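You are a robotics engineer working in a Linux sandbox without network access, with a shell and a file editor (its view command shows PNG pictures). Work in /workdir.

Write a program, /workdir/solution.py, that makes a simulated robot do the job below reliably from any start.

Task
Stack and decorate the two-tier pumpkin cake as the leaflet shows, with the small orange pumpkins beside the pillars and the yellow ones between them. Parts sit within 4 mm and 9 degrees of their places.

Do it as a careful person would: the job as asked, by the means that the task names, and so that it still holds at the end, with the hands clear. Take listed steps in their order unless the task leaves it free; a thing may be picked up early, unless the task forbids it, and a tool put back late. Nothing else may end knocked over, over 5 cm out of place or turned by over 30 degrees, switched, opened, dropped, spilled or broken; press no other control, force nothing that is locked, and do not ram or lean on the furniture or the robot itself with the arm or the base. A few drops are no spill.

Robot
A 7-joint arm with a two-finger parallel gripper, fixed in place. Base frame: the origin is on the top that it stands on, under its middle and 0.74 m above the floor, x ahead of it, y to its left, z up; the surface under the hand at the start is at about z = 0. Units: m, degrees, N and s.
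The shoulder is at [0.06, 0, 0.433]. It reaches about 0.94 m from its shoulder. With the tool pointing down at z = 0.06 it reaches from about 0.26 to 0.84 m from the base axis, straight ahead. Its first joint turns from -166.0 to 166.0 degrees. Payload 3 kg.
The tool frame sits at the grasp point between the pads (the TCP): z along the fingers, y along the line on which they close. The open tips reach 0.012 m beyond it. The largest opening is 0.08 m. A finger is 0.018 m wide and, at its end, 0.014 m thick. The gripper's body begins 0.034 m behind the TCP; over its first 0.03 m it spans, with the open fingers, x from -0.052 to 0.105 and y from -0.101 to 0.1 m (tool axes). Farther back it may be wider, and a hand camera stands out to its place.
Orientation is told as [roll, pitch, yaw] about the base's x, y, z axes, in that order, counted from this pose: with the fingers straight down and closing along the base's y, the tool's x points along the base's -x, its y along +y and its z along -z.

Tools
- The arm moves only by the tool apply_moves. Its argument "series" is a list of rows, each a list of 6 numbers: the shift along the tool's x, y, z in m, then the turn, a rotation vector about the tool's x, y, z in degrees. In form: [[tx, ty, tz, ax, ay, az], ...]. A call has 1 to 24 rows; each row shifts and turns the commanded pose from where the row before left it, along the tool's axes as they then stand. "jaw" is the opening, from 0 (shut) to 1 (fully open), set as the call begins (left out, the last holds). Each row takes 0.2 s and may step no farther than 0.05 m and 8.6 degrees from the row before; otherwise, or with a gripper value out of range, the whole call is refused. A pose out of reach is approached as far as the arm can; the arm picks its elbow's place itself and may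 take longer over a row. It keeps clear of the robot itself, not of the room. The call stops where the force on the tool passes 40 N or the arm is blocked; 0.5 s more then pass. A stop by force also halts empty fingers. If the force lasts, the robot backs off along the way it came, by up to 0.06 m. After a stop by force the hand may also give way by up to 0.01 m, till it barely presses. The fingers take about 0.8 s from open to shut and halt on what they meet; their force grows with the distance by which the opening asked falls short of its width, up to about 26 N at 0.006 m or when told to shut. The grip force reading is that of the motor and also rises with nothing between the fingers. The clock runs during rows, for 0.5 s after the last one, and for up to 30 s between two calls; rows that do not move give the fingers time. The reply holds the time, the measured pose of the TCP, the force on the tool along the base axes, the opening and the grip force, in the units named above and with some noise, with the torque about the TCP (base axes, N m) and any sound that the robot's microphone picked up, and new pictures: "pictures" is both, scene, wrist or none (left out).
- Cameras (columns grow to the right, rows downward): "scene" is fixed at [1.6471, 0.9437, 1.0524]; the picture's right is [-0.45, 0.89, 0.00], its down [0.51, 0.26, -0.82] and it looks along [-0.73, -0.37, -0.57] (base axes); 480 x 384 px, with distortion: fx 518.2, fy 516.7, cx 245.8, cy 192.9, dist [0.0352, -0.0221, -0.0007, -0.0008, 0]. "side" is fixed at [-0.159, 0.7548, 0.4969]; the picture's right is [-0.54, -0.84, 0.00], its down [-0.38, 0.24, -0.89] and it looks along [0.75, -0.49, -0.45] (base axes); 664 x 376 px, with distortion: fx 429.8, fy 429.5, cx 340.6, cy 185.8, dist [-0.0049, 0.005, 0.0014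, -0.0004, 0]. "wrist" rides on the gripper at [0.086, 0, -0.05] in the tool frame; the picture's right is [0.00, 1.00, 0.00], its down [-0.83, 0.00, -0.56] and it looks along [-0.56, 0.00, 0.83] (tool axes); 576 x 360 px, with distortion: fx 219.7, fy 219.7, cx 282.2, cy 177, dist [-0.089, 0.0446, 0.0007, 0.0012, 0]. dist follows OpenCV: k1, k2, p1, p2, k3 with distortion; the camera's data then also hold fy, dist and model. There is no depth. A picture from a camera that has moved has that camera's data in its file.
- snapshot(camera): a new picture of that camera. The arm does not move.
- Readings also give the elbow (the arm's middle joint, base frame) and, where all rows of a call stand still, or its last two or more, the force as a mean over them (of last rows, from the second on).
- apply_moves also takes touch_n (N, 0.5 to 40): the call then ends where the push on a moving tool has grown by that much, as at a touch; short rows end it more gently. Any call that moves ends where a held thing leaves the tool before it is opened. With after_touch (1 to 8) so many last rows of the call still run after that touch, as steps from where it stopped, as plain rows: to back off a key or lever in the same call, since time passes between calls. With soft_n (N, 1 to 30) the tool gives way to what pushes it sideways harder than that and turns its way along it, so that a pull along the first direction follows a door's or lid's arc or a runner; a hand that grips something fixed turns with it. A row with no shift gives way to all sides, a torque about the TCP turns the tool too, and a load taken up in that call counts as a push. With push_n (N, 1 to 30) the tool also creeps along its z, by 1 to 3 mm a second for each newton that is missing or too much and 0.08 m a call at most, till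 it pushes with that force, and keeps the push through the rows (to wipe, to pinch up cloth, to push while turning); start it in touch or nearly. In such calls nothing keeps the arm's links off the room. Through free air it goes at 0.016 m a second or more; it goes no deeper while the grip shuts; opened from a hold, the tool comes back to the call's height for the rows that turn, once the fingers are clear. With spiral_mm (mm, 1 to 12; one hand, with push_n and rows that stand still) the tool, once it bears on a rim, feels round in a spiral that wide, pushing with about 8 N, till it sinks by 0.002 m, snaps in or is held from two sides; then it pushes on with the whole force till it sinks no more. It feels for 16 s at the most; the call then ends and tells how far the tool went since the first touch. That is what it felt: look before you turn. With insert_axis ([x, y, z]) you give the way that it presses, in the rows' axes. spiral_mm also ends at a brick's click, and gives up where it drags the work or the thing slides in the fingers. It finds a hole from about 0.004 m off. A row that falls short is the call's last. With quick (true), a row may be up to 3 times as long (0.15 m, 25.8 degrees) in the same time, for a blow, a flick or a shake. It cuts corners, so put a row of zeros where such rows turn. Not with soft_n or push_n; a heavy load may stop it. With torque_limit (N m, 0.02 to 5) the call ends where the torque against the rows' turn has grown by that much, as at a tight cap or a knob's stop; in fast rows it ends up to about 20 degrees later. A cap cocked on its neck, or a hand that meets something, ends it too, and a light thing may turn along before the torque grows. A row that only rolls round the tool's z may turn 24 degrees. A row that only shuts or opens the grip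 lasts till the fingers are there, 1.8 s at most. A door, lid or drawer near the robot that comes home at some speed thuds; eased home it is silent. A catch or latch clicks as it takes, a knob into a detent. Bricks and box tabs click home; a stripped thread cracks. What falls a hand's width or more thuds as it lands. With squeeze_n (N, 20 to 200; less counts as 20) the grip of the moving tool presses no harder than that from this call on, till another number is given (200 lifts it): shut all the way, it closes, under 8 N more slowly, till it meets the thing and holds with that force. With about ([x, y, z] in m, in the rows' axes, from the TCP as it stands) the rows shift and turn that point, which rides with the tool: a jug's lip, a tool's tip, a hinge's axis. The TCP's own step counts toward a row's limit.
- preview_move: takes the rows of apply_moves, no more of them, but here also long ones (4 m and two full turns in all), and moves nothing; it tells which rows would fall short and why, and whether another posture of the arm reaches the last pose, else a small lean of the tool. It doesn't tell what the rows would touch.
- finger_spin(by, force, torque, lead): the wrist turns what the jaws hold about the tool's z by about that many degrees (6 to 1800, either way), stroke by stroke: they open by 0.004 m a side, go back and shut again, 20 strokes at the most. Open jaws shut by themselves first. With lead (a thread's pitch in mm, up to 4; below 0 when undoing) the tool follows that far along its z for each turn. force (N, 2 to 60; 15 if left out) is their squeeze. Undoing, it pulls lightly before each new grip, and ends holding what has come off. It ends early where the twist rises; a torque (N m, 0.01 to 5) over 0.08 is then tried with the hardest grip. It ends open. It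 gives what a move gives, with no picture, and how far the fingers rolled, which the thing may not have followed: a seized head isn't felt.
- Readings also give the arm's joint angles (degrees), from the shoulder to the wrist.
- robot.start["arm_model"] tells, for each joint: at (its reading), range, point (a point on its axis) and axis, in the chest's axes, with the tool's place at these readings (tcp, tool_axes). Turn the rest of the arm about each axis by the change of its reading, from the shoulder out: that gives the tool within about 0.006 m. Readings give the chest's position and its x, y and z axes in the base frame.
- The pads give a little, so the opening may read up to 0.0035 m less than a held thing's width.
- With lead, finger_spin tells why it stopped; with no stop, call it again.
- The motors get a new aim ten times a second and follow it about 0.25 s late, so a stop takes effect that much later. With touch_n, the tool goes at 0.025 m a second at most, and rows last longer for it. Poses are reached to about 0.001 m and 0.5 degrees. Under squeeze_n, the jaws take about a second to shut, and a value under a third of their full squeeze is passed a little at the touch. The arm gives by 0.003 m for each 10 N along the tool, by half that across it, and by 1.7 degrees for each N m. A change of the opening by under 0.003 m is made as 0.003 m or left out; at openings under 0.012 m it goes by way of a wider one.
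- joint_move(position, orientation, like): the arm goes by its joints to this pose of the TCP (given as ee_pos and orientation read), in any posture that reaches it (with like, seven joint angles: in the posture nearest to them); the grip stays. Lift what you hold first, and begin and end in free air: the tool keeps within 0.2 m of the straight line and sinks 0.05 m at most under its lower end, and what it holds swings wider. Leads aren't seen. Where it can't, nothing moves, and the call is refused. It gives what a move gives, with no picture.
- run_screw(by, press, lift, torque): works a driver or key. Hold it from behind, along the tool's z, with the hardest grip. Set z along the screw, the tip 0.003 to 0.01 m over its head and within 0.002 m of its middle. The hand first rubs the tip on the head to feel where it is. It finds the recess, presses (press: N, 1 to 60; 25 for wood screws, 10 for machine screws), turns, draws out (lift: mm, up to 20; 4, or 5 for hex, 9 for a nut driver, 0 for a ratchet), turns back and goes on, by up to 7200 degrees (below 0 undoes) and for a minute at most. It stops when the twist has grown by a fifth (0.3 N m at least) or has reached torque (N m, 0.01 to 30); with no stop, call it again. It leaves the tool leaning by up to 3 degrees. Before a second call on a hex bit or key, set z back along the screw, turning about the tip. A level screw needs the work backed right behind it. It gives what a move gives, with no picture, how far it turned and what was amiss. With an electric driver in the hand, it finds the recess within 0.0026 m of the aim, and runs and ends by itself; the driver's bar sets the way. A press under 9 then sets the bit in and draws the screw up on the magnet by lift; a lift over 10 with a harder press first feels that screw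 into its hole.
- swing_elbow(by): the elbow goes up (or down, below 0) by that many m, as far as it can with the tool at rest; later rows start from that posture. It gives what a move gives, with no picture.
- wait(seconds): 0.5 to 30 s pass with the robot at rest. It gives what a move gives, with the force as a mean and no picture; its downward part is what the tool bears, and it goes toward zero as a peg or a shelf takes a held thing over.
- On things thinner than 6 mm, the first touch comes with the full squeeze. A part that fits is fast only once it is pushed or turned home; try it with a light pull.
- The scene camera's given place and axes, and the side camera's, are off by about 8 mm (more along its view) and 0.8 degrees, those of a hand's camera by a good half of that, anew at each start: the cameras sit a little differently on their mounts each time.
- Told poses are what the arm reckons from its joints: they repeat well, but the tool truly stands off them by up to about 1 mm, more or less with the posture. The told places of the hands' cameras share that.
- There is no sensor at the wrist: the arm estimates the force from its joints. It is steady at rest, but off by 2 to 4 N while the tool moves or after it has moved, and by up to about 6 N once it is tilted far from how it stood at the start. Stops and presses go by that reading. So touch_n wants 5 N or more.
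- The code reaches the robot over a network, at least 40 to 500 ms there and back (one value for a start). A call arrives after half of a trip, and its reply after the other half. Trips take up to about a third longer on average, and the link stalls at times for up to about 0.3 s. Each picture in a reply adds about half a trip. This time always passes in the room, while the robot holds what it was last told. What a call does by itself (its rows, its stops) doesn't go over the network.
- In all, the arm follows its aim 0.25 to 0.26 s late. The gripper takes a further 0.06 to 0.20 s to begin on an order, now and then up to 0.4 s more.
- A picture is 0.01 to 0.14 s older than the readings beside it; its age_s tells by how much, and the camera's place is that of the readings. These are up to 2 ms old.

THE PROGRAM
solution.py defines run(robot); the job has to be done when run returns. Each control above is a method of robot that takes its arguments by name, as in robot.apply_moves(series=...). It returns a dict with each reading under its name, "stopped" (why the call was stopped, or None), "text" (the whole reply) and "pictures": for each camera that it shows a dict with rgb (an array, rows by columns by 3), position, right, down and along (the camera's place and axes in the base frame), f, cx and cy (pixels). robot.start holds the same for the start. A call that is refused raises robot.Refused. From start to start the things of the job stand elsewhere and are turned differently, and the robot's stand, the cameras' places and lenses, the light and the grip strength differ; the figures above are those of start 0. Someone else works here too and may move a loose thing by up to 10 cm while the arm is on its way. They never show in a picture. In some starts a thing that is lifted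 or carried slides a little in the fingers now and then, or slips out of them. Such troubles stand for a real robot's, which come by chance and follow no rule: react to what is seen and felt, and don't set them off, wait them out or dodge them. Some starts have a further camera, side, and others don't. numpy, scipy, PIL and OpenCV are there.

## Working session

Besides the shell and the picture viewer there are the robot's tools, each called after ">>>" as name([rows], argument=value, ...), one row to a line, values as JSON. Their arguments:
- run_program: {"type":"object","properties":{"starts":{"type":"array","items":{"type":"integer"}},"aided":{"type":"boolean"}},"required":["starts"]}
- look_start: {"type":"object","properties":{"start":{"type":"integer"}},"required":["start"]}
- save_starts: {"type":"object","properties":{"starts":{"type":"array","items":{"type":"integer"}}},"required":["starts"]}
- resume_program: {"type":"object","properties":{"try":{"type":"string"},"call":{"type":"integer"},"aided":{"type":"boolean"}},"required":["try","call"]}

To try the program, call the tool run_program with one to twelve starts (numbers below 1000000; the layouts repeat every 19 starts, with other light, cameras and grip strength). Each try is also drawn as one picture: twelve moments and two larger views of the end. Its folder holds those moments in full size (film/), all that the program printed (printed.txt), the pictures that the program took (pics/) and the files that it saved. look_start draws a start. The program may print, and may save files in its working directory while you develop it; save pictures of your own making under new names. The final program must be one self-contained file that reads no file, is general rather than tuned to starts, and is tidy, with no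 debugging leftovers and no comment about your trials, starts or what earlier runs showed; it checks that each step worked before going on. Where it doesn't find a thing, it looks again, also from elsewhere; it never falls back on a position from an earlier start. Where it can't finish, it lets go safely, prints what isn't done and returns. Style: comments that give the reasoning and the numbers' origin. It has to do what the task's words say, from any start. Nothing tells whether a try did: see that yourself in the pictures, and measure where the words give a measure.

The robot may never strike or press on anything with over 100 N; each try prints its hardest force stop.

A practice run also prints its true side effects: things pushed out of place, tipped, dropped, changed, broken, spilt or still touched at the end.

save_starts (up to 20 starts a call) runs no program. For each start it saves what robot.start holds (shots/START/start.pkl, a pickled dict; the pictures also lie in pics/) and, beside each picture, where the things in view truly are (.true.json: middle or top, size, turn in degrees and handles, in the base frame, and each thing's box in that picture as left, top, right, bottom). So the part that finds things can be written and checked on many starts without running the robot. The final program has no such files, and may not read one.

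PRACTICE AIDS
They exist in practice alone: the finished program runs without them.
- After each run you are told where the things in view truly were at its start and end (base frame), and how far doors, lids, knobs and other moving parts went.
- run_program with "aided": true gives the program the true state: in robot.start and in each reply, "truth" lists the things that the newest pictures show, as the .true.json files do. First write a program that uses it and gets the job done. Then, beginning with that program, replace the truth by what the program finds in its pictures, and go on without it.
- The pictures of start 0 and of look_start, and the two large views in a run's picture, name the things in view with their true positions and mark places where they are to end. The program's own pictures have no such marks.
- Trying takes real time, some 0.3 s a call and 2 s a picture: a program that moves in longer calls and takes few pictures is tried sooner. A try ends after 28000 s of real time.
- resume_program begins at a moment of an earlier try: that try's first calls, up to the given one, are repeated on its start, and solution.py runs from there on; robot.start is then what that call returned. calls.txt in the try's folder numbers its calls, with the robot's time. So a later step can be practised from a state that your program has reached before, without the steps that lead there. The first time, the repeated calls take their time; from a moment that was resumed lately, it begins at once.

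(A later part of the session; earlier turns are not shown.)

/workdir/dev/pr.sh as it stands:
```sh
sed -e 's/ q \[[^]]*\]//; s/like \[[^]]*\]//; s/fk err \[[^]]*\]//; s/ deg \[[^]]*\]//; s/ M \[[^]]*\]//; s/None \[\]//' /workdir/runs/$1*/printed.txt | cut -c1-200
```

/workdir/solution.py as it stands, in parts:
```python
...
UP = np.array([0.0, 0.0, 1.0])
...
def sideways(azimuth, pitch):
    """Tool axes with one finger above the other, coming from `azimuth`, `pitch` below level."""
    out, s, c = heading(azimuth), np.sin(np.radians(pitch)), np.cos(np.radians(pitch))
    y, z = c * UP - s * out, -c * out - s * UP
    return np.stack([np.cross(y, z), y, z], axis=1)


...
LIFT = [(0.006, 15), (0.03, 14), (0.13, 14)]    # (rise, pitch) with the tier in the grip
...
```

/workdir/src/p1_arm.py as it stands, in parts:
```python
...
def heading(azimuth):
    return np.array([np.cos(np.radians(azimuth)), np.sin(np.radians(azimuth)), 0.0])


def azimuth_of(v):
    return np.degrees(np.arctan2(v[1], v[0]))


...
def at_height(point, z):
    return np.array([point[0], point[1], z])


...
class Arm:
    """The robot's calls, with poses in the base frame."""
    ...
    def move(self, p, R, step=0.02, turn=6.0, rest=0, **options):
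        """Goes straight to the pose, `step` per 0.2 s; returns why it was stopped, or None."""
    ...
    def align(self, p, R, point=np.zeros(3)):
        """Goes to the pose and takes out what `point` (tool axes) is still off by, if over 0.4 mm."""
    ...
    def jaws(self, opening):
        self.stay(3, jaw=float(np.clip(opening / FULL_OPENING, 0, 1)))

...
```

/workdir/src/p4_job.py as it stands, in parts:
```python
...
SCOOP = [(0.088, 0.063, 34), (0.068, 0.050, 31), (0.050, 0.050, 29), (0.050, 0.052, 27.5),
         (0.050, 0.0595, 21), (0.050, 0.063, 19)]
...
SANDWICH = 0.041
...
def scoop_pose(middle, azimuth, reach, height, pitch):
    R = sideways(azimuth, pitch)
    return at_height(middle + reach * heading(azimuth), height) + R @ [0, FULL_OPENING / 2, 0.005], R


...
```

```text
truly, at the end (base frame, m): cake pillar middle [0.503, 0.278, 0.07], turned -77.0 degrees; cake pillar middle [0.426, 0.278, 0.07], turned -120.0 degrees; cake pillar middle [0.465, 0.21, 0.07], turned -96.0 degrees; small sugar pumpkin middle [0.535, 0.295, 0.08], turned 97.0 degrees; small sugar pumpkin middle [0.465, 0.335, 0.08], turned -174.0 degrees; small sugar pumpkin middle [0.394, 0.295, 0.08], turned -128.0 degrees; small sugar pumpkin middle [0.395, 0.215, 0.08], turned 142.0 degrees; small sugar pumpkin middle [0.465, 0.174, 0.08], turned 22.0 degrees; small sugar pumpkin middle [0.535, 0.215, 0.08], turned 97.0 degrees; small cake tier middle [0.465, 0.256, 0.148], turned 180.0 degrees; large sugar pumpkin middle [0.465, 0.256, 0.187], turned -174.0 degrees; cinnamon stick middle [0.465, 0.256, 0.22], turned -162.0 degrees; large cake tier middle [0.465, 0.255, 0.039], turned 180.0 degrees; decoration board middle [0.179, 0.299, 0.017], turned 172.0 degrees;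 cake leaflet middle [0.448, -0.025, 0.133], turned 177.0 degrees
None ([-0.1, 0.1, -0.6], 0) t 366.3
 set [ 23  29   0 122   8  43  16] None w 0.0242 ([0.2, -0.2, -0.1], 0)
   over ([-0.3, 0.1, 0.2], 0)
   probe 0 0 ['-1.5/-0.0', '0.1/0.1', '-0.3/-0.2', '0.2/-0.6', '-0.3/-0.3']
   sunk None [-0.5 -1.  -1. ] -18.2
   done (array([-0.1,  0.5]), [0.058, 0.102], 0) t 392.6
tier 110.0 [  37   60    0   66  -53   82 -141] None
   None [ 2.6  1.4 -5.3]
   shut 0.0431 9.0
   CHANGE small cake tier [0.734, 0.234, 0.073] 174.0 -> [0.739, 0.221, 0.21] 174.0 15 t 424.6
   held [ 0.1 -6.6 49.4] 174.0 15 0.0429 8.6 None
   CHANGE small cake tier [0.739, 0.221, 0.21] 174.0 -> [0.467, 0.251, 0.222] -180.0 16 t 428.2
   held [-0.4 -6.8 48.7] -180.0 16 0.0429 8.9 None
   CHANGE small cake tier [0.467, 0.251, 0.222] -180.0 -> [0.469, 0.248, 0.17] -180.0 16 t 431.2
   held [-0.3 -6.6 49.1] -180.0 16 0.0429 8.6 None
    [ 2.8  0.  -4.9]
   CHANGE small cake tier [0.469, 0.248, 0.17] -180.0 -> [0.465, 0.256, 0.148] 180.0 0 t 442.8
   done [  0.   1. 148.] 180.0 0
   CHANGE large sugar pumpkin [0.212, 0.244, 0.041] 172.0 -> [0.212, 0.243, 0.113] 172.0 0 t 461.3
pick large pumpkin [ 58  20   0 152  -1  33   0] w 0.0429 0.0429 24.1 None ([0.9, -0.4, 0.2], 0) t 461.3
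   CHANGE large sugar pumpkin [0.212, 0.243, 0.113] 172.0 -> [0.465, 0.255, 0.246] -174.0 1 t 467.9
 set [ 38  13   0 127 -19  60 -30] None w 0.0427 ([0.5, -0.3, 0.2], 1)
   CHANGE large sugar pumpkin [0.465, 0.255, 0.246] -174.0 -> [0.465, 0.256, 0.216] -174.0 1 t 472.7
   over ([0.6, -0.3, 0.5], 1)
   probe 0 0 ['0.8/0.2', '0.3/0.4', '1.2/-0.1', '0.8/0.1', '-0.1/-0.5']
   sunk None [ 0.7 -0.5  1.2] -18.7
   CHANGE large sugar pumpkin [0.465, 0.256, 0.216] -174.0 -> [0.465, 0.256, 0.187] -174.0 0 t 487.9
   done (array([0., 0.]), [0.16, 0.214], 0) t 487.9
   CHANGE cinnamon stick [0.128, 0.255, 0.032] 171.0 -> [0.147, 0.281, 0.087] 172.0 1 t 503.6
pick cinnamon stick [ 68  28   0 143  12  49   3] w 0.0064 0.0064 24.7 None ([0.3, 0.1, -0.1], 1) t 503.6
   CHANGE cinnamon stick [0.147, 0.281, 0.087] 172.0 -> [0.468, 0.275, 0.265] -162.0 0 t 509.3
 set [ 43  21   0 113 -23  80 -26] None w 0.0064 ([0.0, 0.4, 0.1], 0)
   CHANGE cinnamon stick [0.468, 0.275, 0.265] -162.0 -> [0.465, 0.255, 0.241] -162.0 0 t 512.9
   over ([0.1, -0.3, 1.0], 0)
   probe 0 0 ['-0.1/0.1', '0.2/0.2', '1.4/0.2', '0.8/0.1', '1.7/-0.0']
   sunk None [1.1 1.2 1.8] -12.6
   CHANGE cinnamon stick [0.465, 0.255, 0.241] -162.0 -> [0.465, 0.256, 0.22] -162.0 0 t 527.6
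   done (array([0., 0.]), [0.2, 0.24], 0) t 527.6

start 9: the program ran to its end; ended at 479 s after 335 calls; force stops 0; side effects: cake upper broken; cake stalk is still touched; picture: runs/066_start9/film.png
truly, at the start (base frame, m): cake pillar middle [0.726, -0.249, 0.07], turned 131.0 degrees; cake pillar middle [0.769, -0.297, 0.07], turned 131.0 degrees; cake pillar middle [0.812, -0.346, 0.07], turned 131.0 degrees; small sugar pumpkin middle [0.419, 0.075, 0.036], turned 138.0 degrees; small sugar pumpkin middle [0.371, 0.119, 0.036], turned 138.0 degrees; small sugar pumpkin middle [0.327, 0.071, 0.036], turned 138.0 degrees; small sugar pumpkin middle [0.375, 0.027, 0.036], turned 138.0 degrees; small sugar pumpkin middle [0.323, 0.163, 0.036], turned 138.0 degrees; small sugar pumpkin middle [0.279, 0.115, 0.036], turned 138.0 degrees; small cake tier middle [0.657, -0.397, 0.073], turned 131.0 degrees; large sugar pumpkin middle [0.293, -0.026, 0.041], turned 138.0 degrees; cinnamon stick middle [0.23, 0.031, 0.032], turned 138.0 degrees; decoration board middle [0.297, 0.037, 0.017], turned 138.0 degrees
truly, at the end (base frame, m): cake pillar middle [0.517, -0.196, 0.07], turned 175.0 degrees; cake pillar middle [0.463, -0.14, 0.07], turned -168.0 degrees; cake pillar middle [0.442, -0.216, 0.07], turned -155.0 degrees; small sugar pumpkin middle [0.552, -0.205, 0.08], turned 98.0 degrees; small sugar pumpkin middle [0.531, -0.126, 0.08], turned 123.0 degrees; small sugar pumpkin middle [0.417, -0.241, 0.08], turned -68.0 degrees; small sugar pumpkin middle [0.396, -0.163, 0.08], turned -8.0 degrees; small sugar pumpkin middle [0.453, -0.106, 0.08], turned -157.0 degrees; small sugar pumpkin middle [0.495, -0.263, 0.08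], turned 133.0 degrees; small cake tier middle [0.624, -0.469, 0.052], turned 134.0 degrees; large sugar pumpkin middle [0.697, -0.798, 0.02], turned -71.0 degrees; cinnamon stick middle [0.261, 0.031, 0.087], turned 138.0 degrees; decoration board middle [0.297, 0.037, 0.017], turned 138.0 degrees; large cake tier middle [0.474, -0.184, 0.039], turned 135.0 degrees; cake leaflet middle [0.262, -0.368, 0.133], turned 142.0 degrees
pumpkin [ 26  16   4 163 135  13   0] w 0.0239 0.0239 30.0 None ([0.1, -0.2, -0.5], 0) t 340.0
 set [-33  25   0 131  29  31  51] None w 0.0239 ([-0.5, 0.2, -0.0], 0)
   over ([0.3, 0.2, -0.0], 0)
   probe 0 0 ['-0.1/-0.1', '0.3/0.3', '0.0/0.1', '0.4/-0.1', '0.5/0.4']
   sunk None [-0.6 -0.5  1. ] -19.3
   done (array([ 0. , -0.8]), [0.058, 0.102], 0) t 364.4
tier 63.0 [ -17   56    0   74  -57   76 -141] None
   None [ 3.2 -0.3  1.2]
   shut 0.0412 1.3
   CHANGE small cake tier [0.657, -0.397, 0.073] 131.0 -> [0.624, -0.469, 0.052] 134.0 21 t 395.8
   held [   3.2 -144.9  150.8] 134.0 21 0.0407 0.0 None
   held [ 262.2 -123.5  374.4] 134.0 21 0.0407 0.1 None
   held [517.1 -73.9 586.7] 134.0 21 0.0407 0.0 None
    [2.3 1.  3.2]
   done [ 150. -285.   52.] 134.0 21
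   CHANGE large sugar pumpkin [0.293, -0.026, 0.041] 138.0 -> [0.293, -0.026, 0.113] 138.0 0 t 437.0
pick large pumpkin [ -5  21   0 153  -4  41  -1] w 0.0433 0.0433 29.6 None ([-0.3, 0.1, -0.2], 0) t 437.0
   CHANGE large sugar pumpkin [0.293, -0.026, 0.113] 138.0 -> [0.624, -0.469, 0.246] -152.0 0 t 443.8
 set [-34  41   0  87 -45  52 -75] None w 0.0433 ([0.0, -0.3, 0.1], 0)
   CHANGE large sugar pumpkin [0.624, -0.469, 0.246] -152.0 -> [0.624, -0.469, 0.216] -152.0 0 t 447.9
   over ([-0.4, -0.5, -0.1], 0)
   probe 0 0 ['-0.6/0.1', '-0.7/0.1', '-0.8/0.1', '-0.7/0.2', '-0.7/0.5']
   sunk None [ 1.4 -0.3 -0.9] -19.3
   CHANGE large sugar pumpkin [0.624, -0.469, 0.216] -152.0 -> [0.697, -0.798, 0.02] -71.0 84 t 461.5
   done (array([  73., -329.]), [-0.013, 0.054], 84) t 461.5
   CHANGE cinnamon stick [0.23, 0.031, 0.032] 138.0 -> [0.261, 0.031, 0.087] 138.0 0 t 478.5
pick cinnamon stick [  6  23   0 158   6  40   0] w 0.0056 0.0055 30.2 None ([0.7, 0.1, 0.6], 0) t 478.5
TROUBLE no set
[('cake pillar', [0.517, -0.196, 0.07], 0), ('cake pillar', [0.463, -0.14, 0.07], 0), ('cake pillar', [0.442, -0.216, 0.07], 0), ('small sugar pumpkin', [0.552, -0.205, 0.08], 0), ('small sugar pumpkin', [0.531, -0.126, 0.08], 0), ('small sugar pumpkin', [0.417, -0.241, 0.08], 0), ('small sugar pumpkin', [0.396, -0.163, 0.08], 0), ('small sugar pumpkin', [0.453, -0.106, 0.08], 0), ('small sugar pumpkin', [0.495, -0.263, 0.08], 0), ('small cake tier', [0.624, -0.469, 0.052], 21), ('large sugar pumpkin', [0.697, -0.798, 0.02], 84), ('cinnamon stick', [0.261, 0.031, 0.087], 0), ('decoration board', [0.297, 0.037, 0.017], 0), ('large cake tier', [0.474, -0.184, 0.039], 0), ('cake leaflet', [0.262, -0.368, 0.133], 0)]

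start 10: the program ran to its end; ended at 518 s after 359 calls; force stops 0; side effects: none; picture: runs/066_start10/film.png
truly, at the start (base frame, m): cake pillar middle [0.707, 0.389, 0.07], turned 168.0 degrees; cake pillar middle [0.77, 0.376, 0.07], turned 168.0 degrees; cake pillar middle [0.834, 0.363, 0.07], turned 168.0 degrees; small sugar pumpkin middle [0.231, 0.419, 0.036], turned -170.0 degrees; small sugar pumpkin middle [0.167, 0.407, 0.036], turned -170.0 degrees; small sugar pumpkin middle [0.178, 0.343, 0.036], turned -170.0 degrees; small sugar pumpkin middle [0.242, 0.355, 0.036], turned -170.0 degrees; small sugar pumpkin middle [0.103, 0.396, 0.036], turned -170.0 degrees; small sugar pumpkin middle [0.114, 0.332, 0.036], turned -170.0 degrees; small cake tier middle [0.74, 0.229, 0.073], turned 168.0 degrees; large sugar pumpkin middle [0.234, 0.257, 0.041], turned -170.0 degrees; cinnamon stick middle [0.15, 0.242, 0.032], turned -170.0 degrees; large cake tier middle [0.465, 0.255, 0.039], turned -180.0 degrees; decoration board middle [0.186, 0.299, 0.017], turned -170.0 degrees
truly, at the end (base frame, m): cake pillar middle [0.504, 0.278, 0.07], turned -82.0 degrees; cake pillar middle [0.426, 0.278, 0.07], turned -116.0 degrees; cake pillar middle [0.465, 0.21, 0.07], turned -130.0 degrees; small sugar pumpkin middle [0.535, 0.295, 0.08], turned 130.0 degrees; small sugar pumpkin middle [0.465, 0.335, 0.08], turned -160.0 degrees; small sugar pumpkin middle [0.395, 0.296, 0.08], turned -125.0 degrees; small sugar pumpkin middle [0.395, 0.214, 0.08], turned 160.0 degrees; small sugar pumpkin middle [0.465, 0.173, 0.08], turned 40.0 degrees; small sugar pumpkin middle [0.535, 0.214, 0.08], turned 175.0 degrees; small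 cake tier middle [0.465, 0.256, 0.147], turned 180.0 degrees; large sugar pumpkin middle [0.465, 0.257, 0.187], turned -169.0 degrees; cinnamon stick middle [0.465, 0.257, 0.22], turned -158.0 degrees; large cake tier middle [0.465, 0.255, 0.039], turned -180.0 degrees; decoration board middle [0.186, 0.299, 0.017], turned -170.0 degrees; cake leaflet middle [0.445, -0.028, 0.133], turned -178.0 degrees
5/0.6', '1.0/0.5', '0.7/0.1', '0.6/0.6']
   sunk None [1.2 0.  1.1] -18.0
   done (array([-0.1, -0.5]), [0.058, 0.102], 0) t 377.8
tier 114.0 [  36   57    0   72  -56   77 -141] None
   None [ 2.   0.3 -1.6]
   shut 0.043 8.0
   CHANGE small cake tier [0.74, 0.229, 0.073] 168.0 -> [0.745, 0.217, 0.21] 169.0 15 t 406.5
   held [-0.2 -6.7 48.4] 169.0 15 0.043 7.9 None
   CHANGE small cake tier [0.745, 0.217, 0.21] 169.0 -> [0.468, 0.25, 0.222] -180.0 16 t 410.0
   held [-0.6 -6.5 48.7] -180.0 16 0.043 8.1 None
   CHANGE small cake tier [0.468, 0.25, 0.222] -180.0 -> [0.469, 0.249, 0.169] -180.0 16 t 412.8
   held [-0.8 -6.9 48. ] -180.0 16 0.043 7.6 None
    [ 1.   0.  -4.6]
   CHANGE small cake tier [0.469, 0.249, 0.169] -180.0 -> [0.465, 0.256, 0.148] 180.0 0 t 424.1
   done [  0.   1. 148.] 180.0 0
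   CHANGE large sugar pumpkin [0.234, 0.257, 0.041] -170.0 -> [0.234, 0.257, 0.113] -170.0 0 t 442.1
pick large pumpkin [ 61  21   0 150 -22  34  -8] w 0.0427 0.0426 40.5 None ([0.0, -0.3, -0.1], 0) t 442.1
   CHANGE large sugar pumpkin [0.234, 0.257, 0.113] -170.0 -> [0.465, 0.256, 0.246] -170.0 0 t 446.9
 set [ 38  12   0 129 -23  57 -36] None w 0.0427 ([-0.3, -0.1, -0.2], 0)
   CHANGE large sugar pumpkin [0.465, 0.256, 0.246] -170.0 -> [0.466, 0.256, 0.215] -170.0 0 t 451.2
   over ([0.2, -0.4, 0.4], 0)
   probe 0 0 ['-0.2/-0.0', '0.3/-0.2', '2.1/-0.6', '3.6/-0.4']
   CHANGE large sugar pumpkin [0.466, 0.256, 0.215] -170.0 -> [0.466, 0.256, 0.202] -170.0 0 t 458.7
   probe 2 0 ['-0.9/0.2', '-0.7/0.1', '0.2/0.7', '-1.1/-0.2', '-0.6/0.3']
   sunk None [ 2.2 -0.2 -2.2] -19.5
   CHANGE large sugar pumpkin [0.466, 0.256, 0.202] -170.0 -> [0.465, 0.257, 0.187] -170.0 0 t 473.7
   done (array([0., 1.]), [0.16, 0.214], 0) t 473.7
   CHANGE cinnamon stick [0.15, 0.242, 0.032] -171.0 -> [0.157, 0.273, 0.087] -171.0 0 t 489.8
pick cinnamon stick [ 72  28   0 143  -5  49  -1] w 0.0047 0.0045 40.8 None ([0.0, 0.2, -0.5], 0) t 489.8
   CHANGE cinnamon stick [0.157, 0.273, 0.087] -171.0 -> [0.465, 0.276, 0.265] -159.0 0 t 495.1
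 set [ 45  19   0 117 -28  76 -31] None w 0.0045 ([-0.1, -0.0, 0.1], 0)
   CHANGE cinnamon stick [0.465, 0.276, 0.265] -159.0 -> [0.465, 0.258, 0.243] -159.0 0 t 499.5
   over ([-0.3, -0.2, -0.5], 0)
   probe 0 0 ['0.5/-0.6', '0.0/-0.4', '0.6/-0.1', '1.1/-0.4', '2.0/-0.4']
   sunk None [1.1 1.6 1.3] -12.1
   CHANGE cinnamon stick [0.465, 0.258, 0.243] -159.0 -> [0.465, 0.257, 0.22] -158.0 0 t 513.7
   done (array([0., 0.]), [0.2, 0.24], 0) t 513.7

start 11: the program ran to its end; ended at 600 s after 334 calls; force stops 0; side effects: cake upper broken; cake stalk broken; cake stalk is still touched; picture: runs/066_start11/film.png
truly, at the start (base frame, m): cake pillar middle [0.687, 0.38, 0.07], turned -169.0 degrees; cake pillar middle [0.751, 0.393, 0.07], turned -169.0 degrees; cake pillar middle [0.814, 0.406, 0.07], turned -169.0 degrees; small sugar pumpkin middle [0.223, 0.401, 0.036], turned -174.0 degrees; small sugar pumpkin middle [0.158, 0.394, 0.036], turned -174.0 degrees; small sugar pumpkin middle [0.165, 0.329, 0.036], turned -174.0 degrees; small sugar pumpkin middle [0.23, 0.336, 0.036], turned -174.0 degrees; small sugar pumpkin middle [0.093, 0.387, 0.036], turned -174.0 degrees; small sugar pumpkin middle [0.1, 0.322, 0.036], turned -174.0 degrees; small cake tier middle [0.781, 0.246, 0.073], turned -169.0 degrees; large sugar pumpkin middle [0.215, 0.239, 0.041], turned -174.0 degrees; cinnamon stick middle [0.13, 0.23, 0.032], turned -174.0 degrees; large cake tier middle [0.465, 0.255, 0.039], turned -180.0 degrees; cake leaflet middle [0.449, -0.026, 0.133], turned 178.0 degrees
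truly, at the end (base frame, m): cake pillar middle [0.504, 0.278, 0.07], turned -57.0 degrees; cake pillar middle [0.426, 0.278, 0.07], turned -105.0 degrees; cake pillar middle [0.464, 0.21, 0.07], turned -121.0 degrees; small sugar pumpkin middle [0.535, 0.296, 0.08], turned 126.0 degrees; small sugar pumpkin middle [0.465, 0.337, 0.08], turned -164.0 degrees; small sugar pumpkin middle [0.394, 0.296, 0.08], turned 171.0 degrees; small sugar pumpkin middle [0.394, 0.215, 0.08], turned 156.0 degrees; small sugar pumpkin middle [0.465, 0.175, 0.08], turned 37.0 degrees; small sugar pumpkin middle [0.535, 0.215, 0.08], turned 36.0 degrees; small cake tier middle [0.871, 0.245, 0.043], turned -154.0 degrees; large sugar pumpkin middle [1.233, 0.309, 0.02], turned -11.0 degrees; cinnamon stick middle [0.129, 0.262, 0.087], turned -179.0 degrees; decoration board middle [0.17, 0.285, 0.017], turned -174.0 degrees; large cake tier middle [0.465, 0.255, 0.039], turned -180.0 degrees; cake leaflet middle [0.449, -0.026, 0.133], turned 178.0 degrees
], 1)
   over ([0.6, -0.2, -1.0], 1)
   probe 0 0 ['-1.0/0.6', '-0.3/0.7', '-1.0/0.5', '-1.2/0.5', '-0.6/0.7']
   sunk None [-0.2  0.7 -0.1] -18.8
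   done (array([-0.1,  0.5]), [0.058, 0.102], 0) t 461.8
tier 187.0 [  18   40    1  102 -148   20 -115] None
   None [ 5.6  0.8 -0.8]
   shut 0.0408 0.5
   CHANGE small cake tier [0.78, 0.246, 0.073] -169.0 -> [0.871, 0.245, 0.043] -154.0 24 t 491.2
   held [-13.1 -28.3 135.3] -154.0 24 0.0408 0.0 stopped in row 4: the held thing left the tool; the commanded pose is now the measured one
   held [106.2 -77.6 551.1] -154.0 24 0.0408 0.1 None
   held [380.8 -51.5 864.3] -154.0 24 0.0408 0.0 None
    [ 6.  -0.5 -0.4]
   done [406. -10.  43.] -154.0 24
   CHANGE large sugar pumpkin [0.214, 0.24, 0.041] -174.0 -> [0.215, 0.239, 0.113] -174.0 0 t 545.4
pick large pumpkin [ 58  19   0 153  -2  33  -1] w 0.0428 0.0428 44.1 None ([0.1, 0.1, -0.2], 0) t 545.4
   CHANGE large sugar pumpkin [0.215, 0.239, 0.113] -174.0 -> [0.869, 0.246, 0.247] -84.0 0 t 554.0
 set [  20   63    0   49  -24   53 -118] None w 0.0428 ([-1.5, -0.2, -1.2], 0)
   CHANGE large sugar pumpkin [0.869, 0.246, 0.247] -84.0 -> [0.87, 0.246, 0.216] -84.0 0 t 559.6
   over ([-0.5, -0.6, -1.2], 0)
   probe 0 0 ['-0.3/0.6', '-0.9/0.3', '-0.2/0.5', '-0.9/0.1', '-1.0/0.1']
   sunk None [ 1.8 -0.5  0.3] -19.6
   CHANGE large sugar pumpkin [0.87, 0.246, 0.216] -84.0 -> [1.233, 0.309, 0.02] -11.0 84 t 577.1
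   done (array([362.,  64.]), [-0.008, 0.049], 84) t 577.1
   CHANGE cinnamon stick [0.13, 0.23, 0.032] -174.0 -> [0.13, 0.23, 0.032] -179.0 2 t 593.4
   CHANGE cinnamon stick [0.13, 0.23, 0.032] -179.0 -> [0.129, 0.262, 0.087] -179.0 2 t 598.0
pick cinnamon stick [ 79  27   0 147 -10  47  -2] w 0.004 0.0038 44.2 None ([-0.3, 0.6, 0.3], 2) t 598.0
TROUBLE no set
[('cake pillar', [0.504, 0.278, 0.07], 0), ('cake pillar', [0.426, 0.278, 0.07], 0), ('cake pillar', [0.464, 0.21, 0.07], 0), ('small sugar pumpkin', [0.535, 0.296, 0.08], 0), ('small sugar pumpkin', [0.465, 0.337, 0.08], 0), ('small sugar pumpkin', [0.394, 0.296, 0.08], 0), ('small sugar pumpkin', [0.394, 0.215, 0.08], 0), ('small sugar pumpkin', [0.465, 0.175, 0.08], 0), ('small sugar pumpkin', [0.535, 0.215, 0.08], 0), ('small cake tier', [0.871, 0.245, 0.043], 24), ('large sugar pumpkin', [1.233, 0.309, 0.02], 84), ('cinnamon stick', [0.129, 0.262, 0.087], 2), ('decoration board', [0.17, 0.285, 0.017], 0), ('large cake tier', [0.465, 0.255, 0.039], 0), ('cake leaflet', [0.449, -0.026, 0.133], 0)]

start 12: the program ran to its end; ended at 586 s after 341 calls; force stops 0; side effects: cake stalk broken; cake stalk is still touched; picture: runs/066_start12/film.png
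truly, at the start (base frame, m): cake pillar middle [0.702, 0.316, 0.07], turned 179.0 degrees; cake pillar middle [0.767, 0.315, 0.07], turned 179.0 degrees; cake pillar middle [0.832, 0.315, 0.07], turned 179.0 degrees; small sugar pumpkin middle [0.264, 0.366, 0.036], turned -178.0 degrees; small sugar pumpkin middle [0.199, 0.364, 0.036], turned -178.0 degrees; small sugar pumpkin middle [0.202, 0.299, 0.036], turned -178.0 degrees; small sugar pumpkin middle [0.267, 0.302, 0.036], turned -178.0 degrees; small sugar pumpkin middle [0.134, 0.362, 0.036], turned -178.0 degrees; small sugar pumpkin middle [0.137, 0.297, 0.036], turned -178.0 degrees; small cake tier middle [0.766, 0.165, 0.073], turned 179.0 degrees; large sugar pumpkin middle [0.245, 0.206, 0.041], turned -178.0 degrees; cinnamon stick middle [0.16, 0.203, 0.032], turned -178.0 degrees; cake leaflet middle [0.483, -0.079, 0.133], turned 178.0 degrees; large cake tier middle [0.465, 0.205, 0.039], turned -180.0 degrees
truly, at the end (base frame, m): cake pillar middle [0.504, 0.228, 0.07], turned -134.0 degrees; cake pillar middle [0.425, 0.228, 0.07], turned -114.0 degrees; cake pillar middle [0.464, 0.16, 0.07], turned -105.0 degrees; small sugar pumpkin middle [0.536, 0.245, 0.08], turned 138.0 degrees; small sugar pumpkin middle [0.465, 0.286, 0.08], turned -168.0 degrees; small sugar pumpkin middle [0.395, 0.246, 0.08], turned -178.0 degrees; small sugar pumpkin middle [0.395, 0.164, 0.08], turned 153.0 degrees; small sugar pumpkin middle [0.465, 0.123, 0.08], turned 32.0 degrees; small sugar pumpkin middle [0.535, 0.164, 0.08], turned 117.0 degrees; small cake tier middle [0.465, 0.206, 0.147], turned 180.0 degrees; large sugar pumpkin middle [0.465, 0.206, 0.187], turned -168.0 degrees; cinnamon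 stick middle [0.48, 0.193, 0.264], turned 143.0 degrees; large cake tier middle [0.465, 0.205, 0.039], turned 180.0 degrees; cake leaflet middle [0.483, -0.079, 0.133], turned 178.0 degrees; tier board middle [0.766, 0.2, 0.026], turned 179.0 degrees; decoration board middle [0.203, 0.254, 0.017], turned -178.0 degrees
7.8
   CHANGE small cake tier [0.766, 0.165, 0.073] 179.0 -> [0.771, 0.153, 0.211] -180.0 14 t 489.2
   held [ 0.3 -5.8 48.4] -180.0 14 0.0428 7.9 None
   CHANGE small cake tier [0.771, 0.153, 0.211] -180.0 -> [0.467, 0.2, 0.223] -180.0 15 t 493.2
   held [ 0.1 -6.3 48.2] -180.0 15 0.0428 8.0 None
   CHANGE small cake tier [0.467, 0.2, 0.223] -180.0 -> [0.469, 0.198, 0.171] -180.0 15 t 496.7
   held [ 0.9 -6.3 48.2] -180.0 15 0.0428 7.7 None
    [ 1.3 -2.  -1.4]
   CHANGE small cake tier [0.469, 0.198, 0.171] -180.0 -> [0.465, 0.206, 0.147] 180.0 0 t 509.8
   done [  0.   1. 147.] 180.0 0
   CHANGE large sugar pumpkin [0.245, 0.206, 0.041] -178.0 -> [0.245, 0.205, 0.113] -178.0 0 t 531.1
pick large pumpkin [ 50  19   0 154  -8  32  -2] w 0.0425 0.0425 40.4 None ([0.8, -0.2, -0.1], 0) t 531.1
   CHANGE large sugar pumpkin [0.245, 0.205, 0.113] -178.0 -> [0.465, 0.206, 0.246] -168.0 0 t 538.0
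 set [ 32  10   0 131 -17  60 -26] None w 0.0425 ([0.5, -0.0, -0.2], 0)
   CHANGE large sugar pumpkin [0.465, 0.206, 0.246] -168.0 -> [0.464, 0.206, 0.216] -168.0 0 t 543.5
   over ([0.3, 0.1, -0.1], 0)
   probe 0 0 ['-0.6/0.3', '-1.2/0.4', '-0.2/0.1', '-0.9/0.2', '0.3/0.1']
   sunk None [-0.1  0.3 -1.5] -19.0
   CHANGE large sugar pumpkin [0.464, 0.206, 0.216] -168.0 -> [0.465, 0.206, 0.187] -168.0 0 t 560.4
   done (array([0., 0.]), [0.16, 0.214], 0) t 560.4
   CHANGE cinnamon stick [0.16, 0.203, 0.032] -178.0 -> [0.192, 0.203, 0.087] -178.0 0 t 578.8
pick cinnamon stick [ 44  23   0 156  44  41   1] w 0.0037 0.0037 41.4 None ([-0.0, -0.5, 0.2], 0) t 578.8
   CHANGE cinnamon stick [0.192, 0.203, 0.087] -178.0 -> [0.48, 0.193, 0.265] 143.0 0 t 584.7
 set [ 13  13   0 127  33  71  33] None w 0.0037 ([-0.2, -0.3, -0.3], 0)
TROUBLE lost
[('cake pillar', [0.504, 0.228, 0.07], 0), ('cake pillar', [0.425, 0.228, 0.07], 0), ('cake pillar', [0.464, 0.16, 0.07], 0), ('small sugar pumpkin', [0.536, 0.245, 0.08], 0), ('small sugar pumpkin', [0.465, 0.286, 0.08], 0), ('small sugar pumpkin', [0.395, 0.246, 0.08], 0), ('small sugar pumpkin', [0.395, 0.164, 0.08], 0), ('small sugar pumpkin', [0.465, 0.123, 0.08], 0), ('small sugar pumpkin', [0.535, 0.164, 0.08], 0), ('small cake tier', [0.465, 0.206, 0.147], 0), ('large sugar pumpkin', [0.465, 0.206, 0.187], 0), ('cinnamon stick', [0.48, 0.193, 0.265], 0), ('large cake tier', [0.465, 0.205, 0.039], 0), ('cake leaflet', [0.483, -0.079, 0.133], 0), ('tier board', [0.766, 0.2, 0.026], 0), ('decoration board', [0.203, 0.254, 0.017], 0)]
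```

```bash
cd /workdir; grep -H "MOVED\|CHANGE large cake\|CHANGE cake leaf\|CHANGE tier board\|CHANGE deco\|no view" runs/066_*/printed.txt | cut -c10-200; echo; python - <<'E'
import re,glob
for s in range(1,13):
    out=[]
    for l in open(f'/workdir/runs/066_start{s}/printed.txt'):
        m=re.search(r'\(\[(-?[\d.]+), (-?[\d.]+), (-?[\d.]+)\], (\d+)\)',l)
        if m and (max(abs(float(x)) for x in m.groups()[:3])>1.6 or int(m.group(4))>2): out.append(l.strip()[:150])
        if 'probe' in l and not l.strip().startswith('probe 0 0'): out.append(l.strip())
    print(s,*out,sep='\n    ')
E
```

```text
1
    set [-15  15   0 149 -43  22 -45] None w 0.0241 ([0.2, -0.1, -0.3], 3)
    over ([0.2, 0.2, -0.0], 3)
    set [-36  18   0 143  29  28  37] None w 0.0238 ([-1.6, 0.3, 3.4], 0)
    over ([-1.2, 0.4, 2.9], 0)
    set [-11  14   0 125 -31  72 -32] the held thing left the tool; the commanded pose is now the measured one w 0.0 ([-153.3, 7.0, 197.1], 90)
2
    set [ 23  29   0 122   8  43  16] None w 0.0238 ([-0.3, 0.6, 2.6], 0)
    over ([-0.3, 0.1, 3.1], 0)
3
4
5
6
7
8
9
10
    probe 2 0 ['-0.9/0.2', '-0.7/0.1', '0.2/0.7', '-1.1/-0.2', '-0.6/0.3']
11
12
```

```bash
cd /workdir; grep -A12 "^tier" runs/066_start9/printed.txt | head -5; ls runs/066_start9 | grep -i tier; grep -n "" runs/066_start9/calls.txt | sed -n '268,290p' | cut -c1-260
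```

```text
tier 63.0 [ -17   56    0   74  -57   76 -141] None
   None [ 3.2 -0.3  1.2]
   shut 0.0412 1.3
   CHANGE small cake tier [0.657, -0.397, 0.073] 131.0 -> [0.624, -0.469, 0.052] 134.0 21 t 395.8
   held [   3.2 -144.9  150.8] 134.0 21 0.0407 0.0 None
s061_pretier.pkl
s062_tier1.pkl
s063_tierup.pkl
s064_tierover.pkl
s065_tierlow.pkl
s066_tierdone.pkl
268:268 376.1 s apply_moves
269:269 376.9 s apply_moves
270:270 377.8 s apply_moves
271:271 378.6 s apply_moves
272:272 379.5 s apply_moves
273:273 381.3 s apply_moves
274:274 383.0 s apply_moves
275:275 384.0 s apply_moves
276:276 386.0 s apply_moves
277:277 387.2 s apply_moves
278:278 389.4 s apply_moves
279:279 390.7 s apply_moves
280:280 392.3 s apply_moves
281:281 394.9 s apply_moves
282:282 395.8 s apply_moves
283:283 398.1 s joint_move
284:284 398.9 s apply_moves
285:285 404.4 s apply_moves
286:286 407.0 s apply_moves
287:287 407.8 s apply_moves
288:288 409.7 s apply_moves
289:289 411.1 s apply_moves
290:290 412.7 s apply_moves
```

```bash
cd /workdir; cat src/p1_arm.py src/p0_kit.py src/p2_plan.py src/p4_job.py > dev/base.py; cat > dev/e.py <<'E'
def tr(robot,name='small cake tier'):
    for c in ('wrist','scene'):
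        r=robot.snapshot(camera=c); o=[t for t in r['truth'] if t['name']==name]
        if o: return o[0]
def run(robot):
    arm=Arm(robot); t=tr(robot); T=at_height(t['centre'],0); az=azimuth_of(-arm.R[:,2]); e=heading(az)
    def rep(tag):
        t=tr(robot); d=t['centre']-T; print(tag,'along %.0f side %.0f z %.0f'%(-d@e*1e3,d@heading(az+90)*1e3,d[2]*1e3),t['tilt'],t['yaw'],arm.force,arm.width,arm.squeeze,np.round((arm.p-arm.aim[0])*1e3,1))
    rep('start'); P=[scoop_pose(T,az,*s) for s in SCOOP]
    arm.align(*P[0]); arm.move(*P[1],step=0.004); rep('1'); arm.move(*P[2],step=0.004); rep('2')
    for i,p in enumerate(P[3:]): arm.move(*p,step=0.002,turn=1); rep(i+3)
    arm.jaws(SANDWICH); rep('shut')
E
cat dev/base.py dev/e.py > solution.py; grep -n "" runs/066_start11/calls.txt | awk '$2>470 && $2<492' | head -20
```

```text
268:268 470.6 s joint_move
269:269 471.7 s apply_moves
270:270 473.9 s apply_moves
271:271 475.0 s apply_moves
272:272 476.4 s apply_moves
273:273 478.6 s apply_moves
274:274 480.5 s apply_moves
275:275 481.9 s apply_moves
276:276 484.3 s apply_moves
277:277 485.9 s apply_moves
278:278 488.4 s apply_moves
279:279 490.0 s apply_moves
280:280 491.2 s apply_moves
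```

>>> resume_program(try="066_start9", call=272, aided=true)

```text
start 9: the program ran to its end; ended at 393 s after 17 calls; force stops 0; side effects: cake upper broken; cake upper is still touched; picture: runs/067_start9/film.png
truly, at the start (base frame, m): cake pillar middle [0.726, -0.249, 0.07], turned 131.0 degrees; cake pillar middle [0.769, -0.297, 0.07], turned 131.0 degrees; cake pillar middle [0.812, -0.346, 0.07], turned 131.0 degrees; small sugar pumpkin middle [0.419, 0.075, 0.036], turned 138.0 degrees; small sugar pumpkin middle [0.371, 0.119, 0.036], turned 138.0 degrees; small sugar pumpkin middle [0.327, 0.071, 0.036], turned 138.0 degrees; small sugar pumpkin middle [0.375, 0.027, 0.036], turned 138.0 degrees; small sugar pumpkin middle [0.323, 0.163, 0.036], turned 138.0 degrees; small sugar pumpkin middle [0.279, 0.115, 0.036], turned 138.0 degrees; small cake tier middle [0.657, -0.397, 0.073], turned 131.0 degrees; large sugar pumpkin middle [0.293, -0.026, 0.041], turned 138.0 degrees; cinnamon stick middle [0.23, 0.031, 0.032], turned 138.0 degrees; decoration board middle [0.297, 0.037, 0.017], turned 138.0 degrees
truly, at the end (base frame, m): cake pillar middle [0.517, -0.196, 0.07], turned 175.0 degrees; cake pillar middle [0.463, -0.14, 0.07], turned -168.0 degrees; cake pillar middle [0.442, -0.216, 0.07], turned -155.0 degrees; small sugar pumpkin middle [0.552, -0.205, 0.08], turned 98.0 degrees; small sugar pumpkin middle [0.531, -0.126, 0.08], turned 123.0 degrees; small sugar pumpkin middle [0.417, -0.241, 0.08], turned -68.0 degrees; small sugar pumpkin middle [0.396, -0.163, 0.08], turned -8.0 degrees; small sugar pumpkin middle [0.453, -0.106, 0.08], turned -157.0 degrees; small sugar pumpkin middle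 [0.495, -0.263, 0.08], turned 133.0 degrees; small cake tier middle [0.651, -0.408, 0.075], turned 133.0 degrees; large sugar pumpkin middle [0.293, -0.026, 0.041], turned 138.0 degrees; cinnamon stick middle [0.23, 0.031, 0.032], turned 138.0 degrees; tier board middle [0.683, -0.374, 0.026], turned 131.0 degrees; large cake tier middle [0.474, -0.184, 0.039], turned 135.0 degrees; cake leaflet middle [0.262, -0.368, 0.133], turned 142.0 degrees
start along 0 side 0 z 73 0 131.0 [1.2 0.5 1.8] 0.0797 0.1 [0. 0. 0.]
1 along 0 side 0 z 73 0 131.0 [1.4 1.8 1.7] 0.0797 0.0 [-0.2  0.5  0.1]
2 along 0 side 0 z 73 0 131.0 [1.8 0.5 1.7] 0.0797 0.0 [-0.4  0.4  0.4]
3 along 0 side 0 z 73 0 132.0 [2.6 0.3 0. ] 0.0799 0.4 [-0.8  0.2 -0.4]
4 along 2 side -0 z 76 5 131.0 [2.6 0.3 1.3] 0.0799 0.3 [ 0.   0.2 -0.2]
5 along 4 side 0 z 77 8 131.0 [2.1 0.4 1.1] 0.0799 0.3 [0.3 0.3 0.1]
shut along 13 side 0 z 75 22 133.0 [2.7 0.5 2.2] 0.0419 3.6 [0. 0. 0.]
```

```bash
cd /workdir; cat > dev/e.py <<'E'
def tr(robot,name='small cake tier'):
    for c in ('wrist','scene'):
        r=robot.snapshot(camera=c); o=[t for t in r['truth'] if t['name']==name]
        if o: return o[0]
def run(robot):
    arm=Arm(robot); t=tr(robot); T=at_height(t['centre'],0); az=azimuth_of(-arm.R[:,2]); e=heading(az)
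    def rep(tag):
        t=tr(robot); d=t['centre']-T; print(tag,'along %.0f side %.0f z %.0f'%(-d@e*1e3,d@heading(az+90)*1e3,d[2]*1e3),t['tilt'],t['yaw'],arm.force,arm.width,arm.squeeze,np.round(arm.R.T@(t['centre']-arm.p)*1e3,1))
    P=[scoop_pose(T,az,*s) for s in SCOOP]; S=lambda *s: scoop_pose(T,az,*s)
    arm.align(*P[0]); arm.move(*P[1],step=0.004); arm.move(*P[2],step=0.004)
    arm.move(*S(0.050,0.055,29),step=0.002); rep('up'); arm.move(*S(0.060,0.055,29),step=0.002); rep('drag'); arm.move(*S(0.060,0.050,29),step=0.002); arm.move(*P[2],step=0.003); rep('in')
    for i,p in enumerate(P[3:]): arm.move(*p,step=0.002,turn=1)
    rep('tip')
    arm.jaws(SANDWICH); rep('shut')
    for rise,pitch in LIFT[:2]: arm.move(P[-1][0]+rise*UP,sideways(az,pitch),step=0.003,turn=1.5)
    rep('lift')
E
cat dev/base.py dev/e.py > solution.py
```

```text
(no output)
```

>>> resume_program(try="066_start9", call=272, aided=true)

```text
start 9: the program ran to its end; ended at 402 s after 22 calls; force stops 0; side effects: cake upper broken; picture: runs/068_start9/film.png
truly, at the start (base frame, m): cake pillar middle [0.726, -0.249, 0.07], turned 131.0 degrees; cake pillar middle [0.769, -0.297, 0.07], turned 131.0 degrees; cake pillar middle [0.812, -0.346, 0.07], turned 131.0 degrees; small sugar pumpkin middle [0.419, 0.075, 0.036], turned 138.0 degrees; small sugar pumpkin middle [0.371, 0.119, 0.036], turned 138.0 degrees; small sugar pumpkin middle [0.327, 0.071, 0.036], turned 138.0 degrees; small sugar pumpkin middle [0.375, 0.027, 0.036], turned 138.0 degrees; small sugar pumpkin middle [0.323, 0.163, 0.036], turned 138.0 degrees; small sugar pumpkin middle [0.279, 0.115, 0.036], turned 138.0 degrees; small cake tier middle [0.657, -0.397, 0.073],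 turned 131.0 degrees; large sugar pumpkin middle [0.293, -0.026, 0.041], turned 138.0 degrees; cinnamon stick middle [0.23, 0.031, 0.032], turned 138.0 degrees; decoration board middle [0.297, 0.037, 0.017], turned 138.0 degrees
truly, at the end (base frame, m): cake pillar middle [0.517, -0.196, 0.07], turned 175.0 degrees; cake pillar middle [0.463, -0.14, 0.07], turned -168.0 degrees; cake pillar middle [0.442, -0.216, 0.07], turned -155.0 degrees; small sugar pumpkin middle [0.552, -0.205, 0.08], turned 98.0 degrees; small sugar pumpkin middle [0.531, -0.126, 0.08], turned 123.0 degrees; small sugar pumpkin middle [0.417, -0.241, 0.08], turned -68.0 degrees; small sugar pumpkin middle [0.396, -0.163, 0.08], turned -8.0 degrees; small sugar pumpkin middle [0.453, -0.106, 0.08], turned -157.0 degrees; small sugar pumpkin middle [0.495, -0.263, 0.08], turned 133.0 degrees; small cake tier middle [0.622, -0.467, 0.052], turned 132.0 degrees; large sugar pumpkin middle [0.293, -0.026, 0.041], turned 138.0 degrees; cinnamon stick middle [0.23, 0.031, 0.032], turned 138.0 degrees; tier board middle [0.683, -0.374, 0.026], turned 131.0 degrees; large cake tier middle [0.474, -0.184, 0.039], turned 135.0 degrees; cake leaflet middle [0.262, -0.368, 0.133], turned 142.0 degrees
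up along 1 side 0 z 75 3 132.0 [1.9 0.8 0. ] 0.0799 0.2 [ 0.   1.9 31.1]
drag along -1 side 0 z 74 2 132.0 [2.1 0.3 0.8] 0.0799 0.7 [ 0.1  5.8 38. ]
in along -2 side 1 z 73 0 132.0 [2.3 0.8 2.3] 0.0797 0.2 [-0.4  3.7 26.6]
tip along 4 side 0 z 77 8 132.0 [1.3 0.2 0.8] 0.0799 0.3 [-0.2 -9.7 42.1]
shut along 14 side 1 z 75 23 133.0 [2.  0.  1.9] 0.0413 1.6 [-0.6 -8.6 52.1]
lift along 78 side -0 z 52 21 132.0 [3.3 0.  1.5] 0.0407 0.0 [  0.9 -48.2 125.6]
```

```bash
cd /workdir; grep -B12 -A2 "return T+S\*g" runs/064*/solution.py | cut -c1-240; for r in 053 054 055 058 059; do echo == $r; bash dev/pr.sh $r | head -14 | cut -c1-170; done
```

```text
    a.snap(tag=tag); d=pickle.load(open(f's{a.n-1:03d}_{tag}.pkl','rb'))
    t=[t for t in d['truth'] if 'small cake' in t['name']]
    if not t: print(tag,'unseen'); return
    t=t[0]; c=np.array(t['centre']); al=np.radians(t['tilt']); c=c-0.021*(np.cos(al)*Z-np.sin(al)*e)
    u=a.R[:,2]; tip=a.p+0.012*u
    print(f"{tag:8s} shift {(c-T)@e*1e3:5.1f} side {(c-T)@np.cross(Z,e)*1e3:4.1f} z {c[2]*1e3:5.1f} tilt {t['tilt']} yaw {t['yaw']} tip r {(c-tip)@u*1e3:5.1f} w {a.r['grip_width']} f {a.r['grip_force']} err {np.round((a.p-a.cmd[0])*1e3,1)}"
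def preshift(a,T,yaw,S):
    g=az(yaw); R=tool(yaw,0); z=0.076*Z
    jaw(a,0.08); a.go(a.p+0.1*Z)
    jm(a,T-0.04*g+z+0.12*Z,R)
    a.go(T-0.04*g+z+0.04*Z,R,step=0.02); a.go(T-0.04*g+z,R,step=0.008)
    a.go(T+(S-0.0325)*g+z,R,step=0.003); a.go(T-0.035*g+z,R); a.go(T-0.035*g+z+0.12*Z,R)
    return T+S*g
def path(a,poses,**kw):
    rows=[]
== 053
start    shift  -9.2 side  1.0 z  58.5 tilt 13 yaw -175.0 tip r  30.9 w 0.0533 f 1.1 err [0. 0. 0.] ['taken']
44       shift  -9.2 side  0.3 z  56.7 tilt 15 yaw -175.0 tip r  31.1 w 0.0454 f 5.2 err [ 0.3 -0.2  0.2] []
44       shift  -9.2 side  0.3 z  56.7 tilt 15 yaw -175.0 tip r  31.0 w 0.0454 f 4.9 err [ 0.3 -0.3  0.2] []
open     shift -10.6 side  0.9 z  59.5 tilt 13 yaw -175.0 tip r  31.9 w 0.0605 f 0.3 err [-0.5  0.  -0.7] []
open     shift -10.6 side  0.9 z  59.5 tilt 13 yaw -176.0 tip r  31.8 w 0.0605 f 0.3 err [-0.4  0.  -0.7] []
== 054
41       shift  -8.8 side  0.3 z  55.8 tilt 16 yaw -175.0 tip r  31.3 w 0.0421 f 7.3 err [0.4 0.2 0.5] []
lift6    shift -10.6 side  0.1 z  61.7 tilt 15 yaw -175.0 tip r  31.5 w 0.0428 f 7.2 err [-0.4  0.6 -0.7] []
lift30   shift -15.3 side  0.6 z  90.2 tilt 8 yaw -176.0 tip r  32.1 w 0.0428 f 7.3 err [-0.8  0.3 -1. ] []
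level    shift -18.6 side  1.2 z 166.0 tilt 1 yaw -176.0 tip r  31.5 w 0.0428 f 6.7 err [-0.7  0.3  0.1] []
wait     shift -18.6 side  1.2 z 166.0 tilt 1 yaw -176.0 tip r  31.3 w 0.0428 f 7.1 err [-0.6  0.2  0. ] []
wait     shift -18.6 side  1.2 z 166.0 tilt 1 yaw -176.0 tip r  31.3 w 0.0428 f 7.1 err [-0.6  0.2  0. ] []
wait     shift -18.6 side  1.2 z 166.0 tilt 1 yaw -176.0 tip r  31.3 w 0.0428 f 7.1 err [-0.6  0.2  0. ] []
== 055
{'name': 'small cake tier', 'centre': [0.755, 0.201, 0.187], 'size': [0.136, 0.136, 0.066], 'yaw': -176.0, 'tilt': 1, 'foot_top_z': [0.153, 0.221]} [{'name': 'cake pillar
in hand [-0.00111992 -0.0222      0.04337171]
[[ 0.0437 -0.0221  0.0473]
 [-0.0201 -0.0224  0.0026]
 [-0.0269 -0.0221  0.0802]]
jm [0.4459 0.2842 0.2392] err [0.2 0.3 0.1]   F [2.2, -4.5, -4.8] t 218.2 None
   TRUTH over [([0.469, 0.251, 0.222], -179.0, 15, [0.165, 0.279])] w 0.0428 7.2 F [2.2, -4.5, -4.8] [-0.02, 0.25, -0.06]
   TRUTH 18 [([0.47, 0.248, 0.17], -179.0, 15, [0.113, 0.227])] w 0.0428 7.4 F [0.3, -4.8, -3.8] [0.15, 0.16, 0.08]
   TRUTH 8 [([0.47, 0.249, 0.16], -179.0, 15, [0.103, 0.217])] w 0.0428 7.1 F [0.3, -4.5, -3.1] [0.22, 0.07, 0.1]
   TRUTH 2 [([0.469, 0.251, 0.154], -179.0, 15, [0.097, 0.211])] w 0.0428 7.1 F [0.5, -5.3, -3.6] [0.15, 0.11, 0.08]
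   TRUTH open [([0.469, 0.255, 0.149], 180.0, 6, [0.108, 0.191])] w 0.0799 0.7 F [0.5, -5.5, -1.8] [0.07, 0.02, 0.0]
   TRUTH b12 [([0.467, 0.256, 0.149], -180.0, 3, [0.11, 0.187])] w 0.0799 1.2 F [1.2, -5.5, -1.5] [0.23, 0.0, 0.04]
   TRUTH b24 [([0.465, 0.256, 0.147], -180.0, 0, [0.114, 0.18])] w 0.0796 0.0 F [0.0, -4.9, -0.7] [0.17, 0.11, 0.28]
   TRUTH b64 [([0.465, 0.256, 0.147], -180.0, 0, [0.114, 0.18])] w 0.0796 0.0 F [1.8, -5.5, -2.2] [-0.05, 0.02, -0.07]
== 058
jm [0.55 0.3  0.42] err [-0.4  0.3 -0.1]   F [1.2, -6.4, -2.1] t 8.4 None
jm [0.42 0.36 0.5 ] err [0.  0.2 0. ]   F [1.4, -6.3, -2.4] t 11.9 None
jm [0.65 0.25 0.5 ] err [-0.1  0.8  0.1]   F [0.5, -5.6, -1.8] t 15.7 None
== 059
jm [0.2625 0.37   0.15  ] err [-0.2  0.1  0.5]   F [2.7, -1.6, 0.7] t 171.1 None
jaw 0 -> 0.0241 26.0 [0.2624, 0.3701, 0.0497] [0.1, 15.1, 60.2] F [0.1, 0.1, 2.6] [0.0, 0.16, -0.1] 175.5
jm [0.5351 0.2955 0.184 ] err [ 1.3 -1.   0.1]   F [0.0, -0.9, 1.7] t 180.9 None
[0.6 0.8 0. ] 22:0.2/2.2 21:0.2/1.8 20:0.2/2.3 19:0.1/1.8 18:0.1/2.1 17:0.2/3.1 16:0.5/3.7 14:0.0/3.0 12:0.2/3.3 [-2.0, -2.5, 3.3]
[1.1 1.6 0. ] 22:-0.3/2.6 21:-0.5/2.6 20:-0.3/3.3 19:0.7/8.3 [-0.4, -0.5, 8.3]
[-1.1 -1.6  0. ] 22:-0.1/2.6 21:-0.2/2.7 20:-0.1/2.8 19:-0.3/2.5 18:-0.4/2.3 17:-0.1/2.9 16:-0.2/2.9 14:-0.3/3.2 12:-0.1/3.7 [1.0, 1.9, 3.7]
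[-1.6  1.1  0. ] 22:-0.3/2.0 21:-0.4/2.3 20:-0.2/2.5 19:-0.5/2.4 18:-0.4/2.3 17:-0.5/2.3 16:-0.2/2.5 14:-0.2/2.7 12:-0.7/2.7 [3.0, -1.7, 2.7]
[ 1.6 -1.1  0. ] 22:-0.6/1.7 21:-0.7/2.4 20:-0.1/2.6 19:0.9/7.7 [-0.6, -0.8, 7.7]
[1.7 2.5 0. ] 22:-0.4/1.3 21:-0.8/1.6 20:-0.3/2.9 19:0.7/7.7 [-0.8, -1.1, 7.7]
[-1.7 -2.5  0. ] 22:-0.9/1.5 21:-0.9/2.1 20:-0.7/2.6 19:-0.6/2.4 18:-0.6/3.0 17:-0.7/2.6 16:-0.6/2.5 14:0.1/4.0 12:-0.1/4.2 [2.1, 3.1, 4.2]
[-4.1  2.9  0. ] 22:-0.7/1.1 21:-0.8/1.5 20:-0.2/6.0 19:-0.7/3.5 18:-0.2/5.7 17:-0.8/11.5 [-2.3, -1.4, 11.5]
   TRUTH end [([0.757, 0.209, 0.073], -177.0, 0, [0.04, 0.106]), ([0.465, 0.255, 0.039], 180.0, 0, [0.0, 0.078])] w 0.0241 26.4 F [1.7, -1.1, 0.2] [0.04, 0.37, -0.3]
```

```bash
cd /workdir; cat > dev/e0.py <<'E'
def tr(robot,name='small cake tier'):
    for c in ('wrist','scene'):
        r=robot.snapshot(camera=c); o=[t for t in r['truth'] if t['name']==name]
        if o: return o[0]
def setup(robot):
    arm=Arm(robot); t=tr(robot); T=at_height(t['centre'],0); az=azimuth_of(-arm.R[:,2]); e=heading(az)
    def rep(tag):
        t=tr(robot); d=t['centre']-T; print(tag,'along %.0f side %.0f z %.0f'%(-d@e*1e3,d@heading(az+90)*1e3,d[2]*1e3),t['tilt'],t['yaw'],'h',t['size'][2],arm.force,arm.width,arm.squeeze,np.round(arm.R.T@(t['centre']-arm.p)*1e3,1))
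    return arm,T,az,e,rep,(lambda *s: scoop_pose(T,az,*s))
E
cat > dev/e.py <<'E'
def run(robot):
    arm,T,az,e,rep,S=setup(robot); P=[S(*s) for s in SCOOP]
    arm.align(*P[0]); arm.move(*P[1],step=0.004); arm.move(*P[2],step=0.004)
    for i,p in enumerate(P[3:]): arm.move(*p,step=0.002,turn=1)
    rep('tip')
    for w in (0.07,0.062,0.056,0.052,0.048,0.0445,0.041): arm.jaws(w); rep(w)
    arm.jaws(0.06); rep('open')
E
cat dev/base.py dev/e0.py dev/e.py > solution.py
```

```text
(no output)
```

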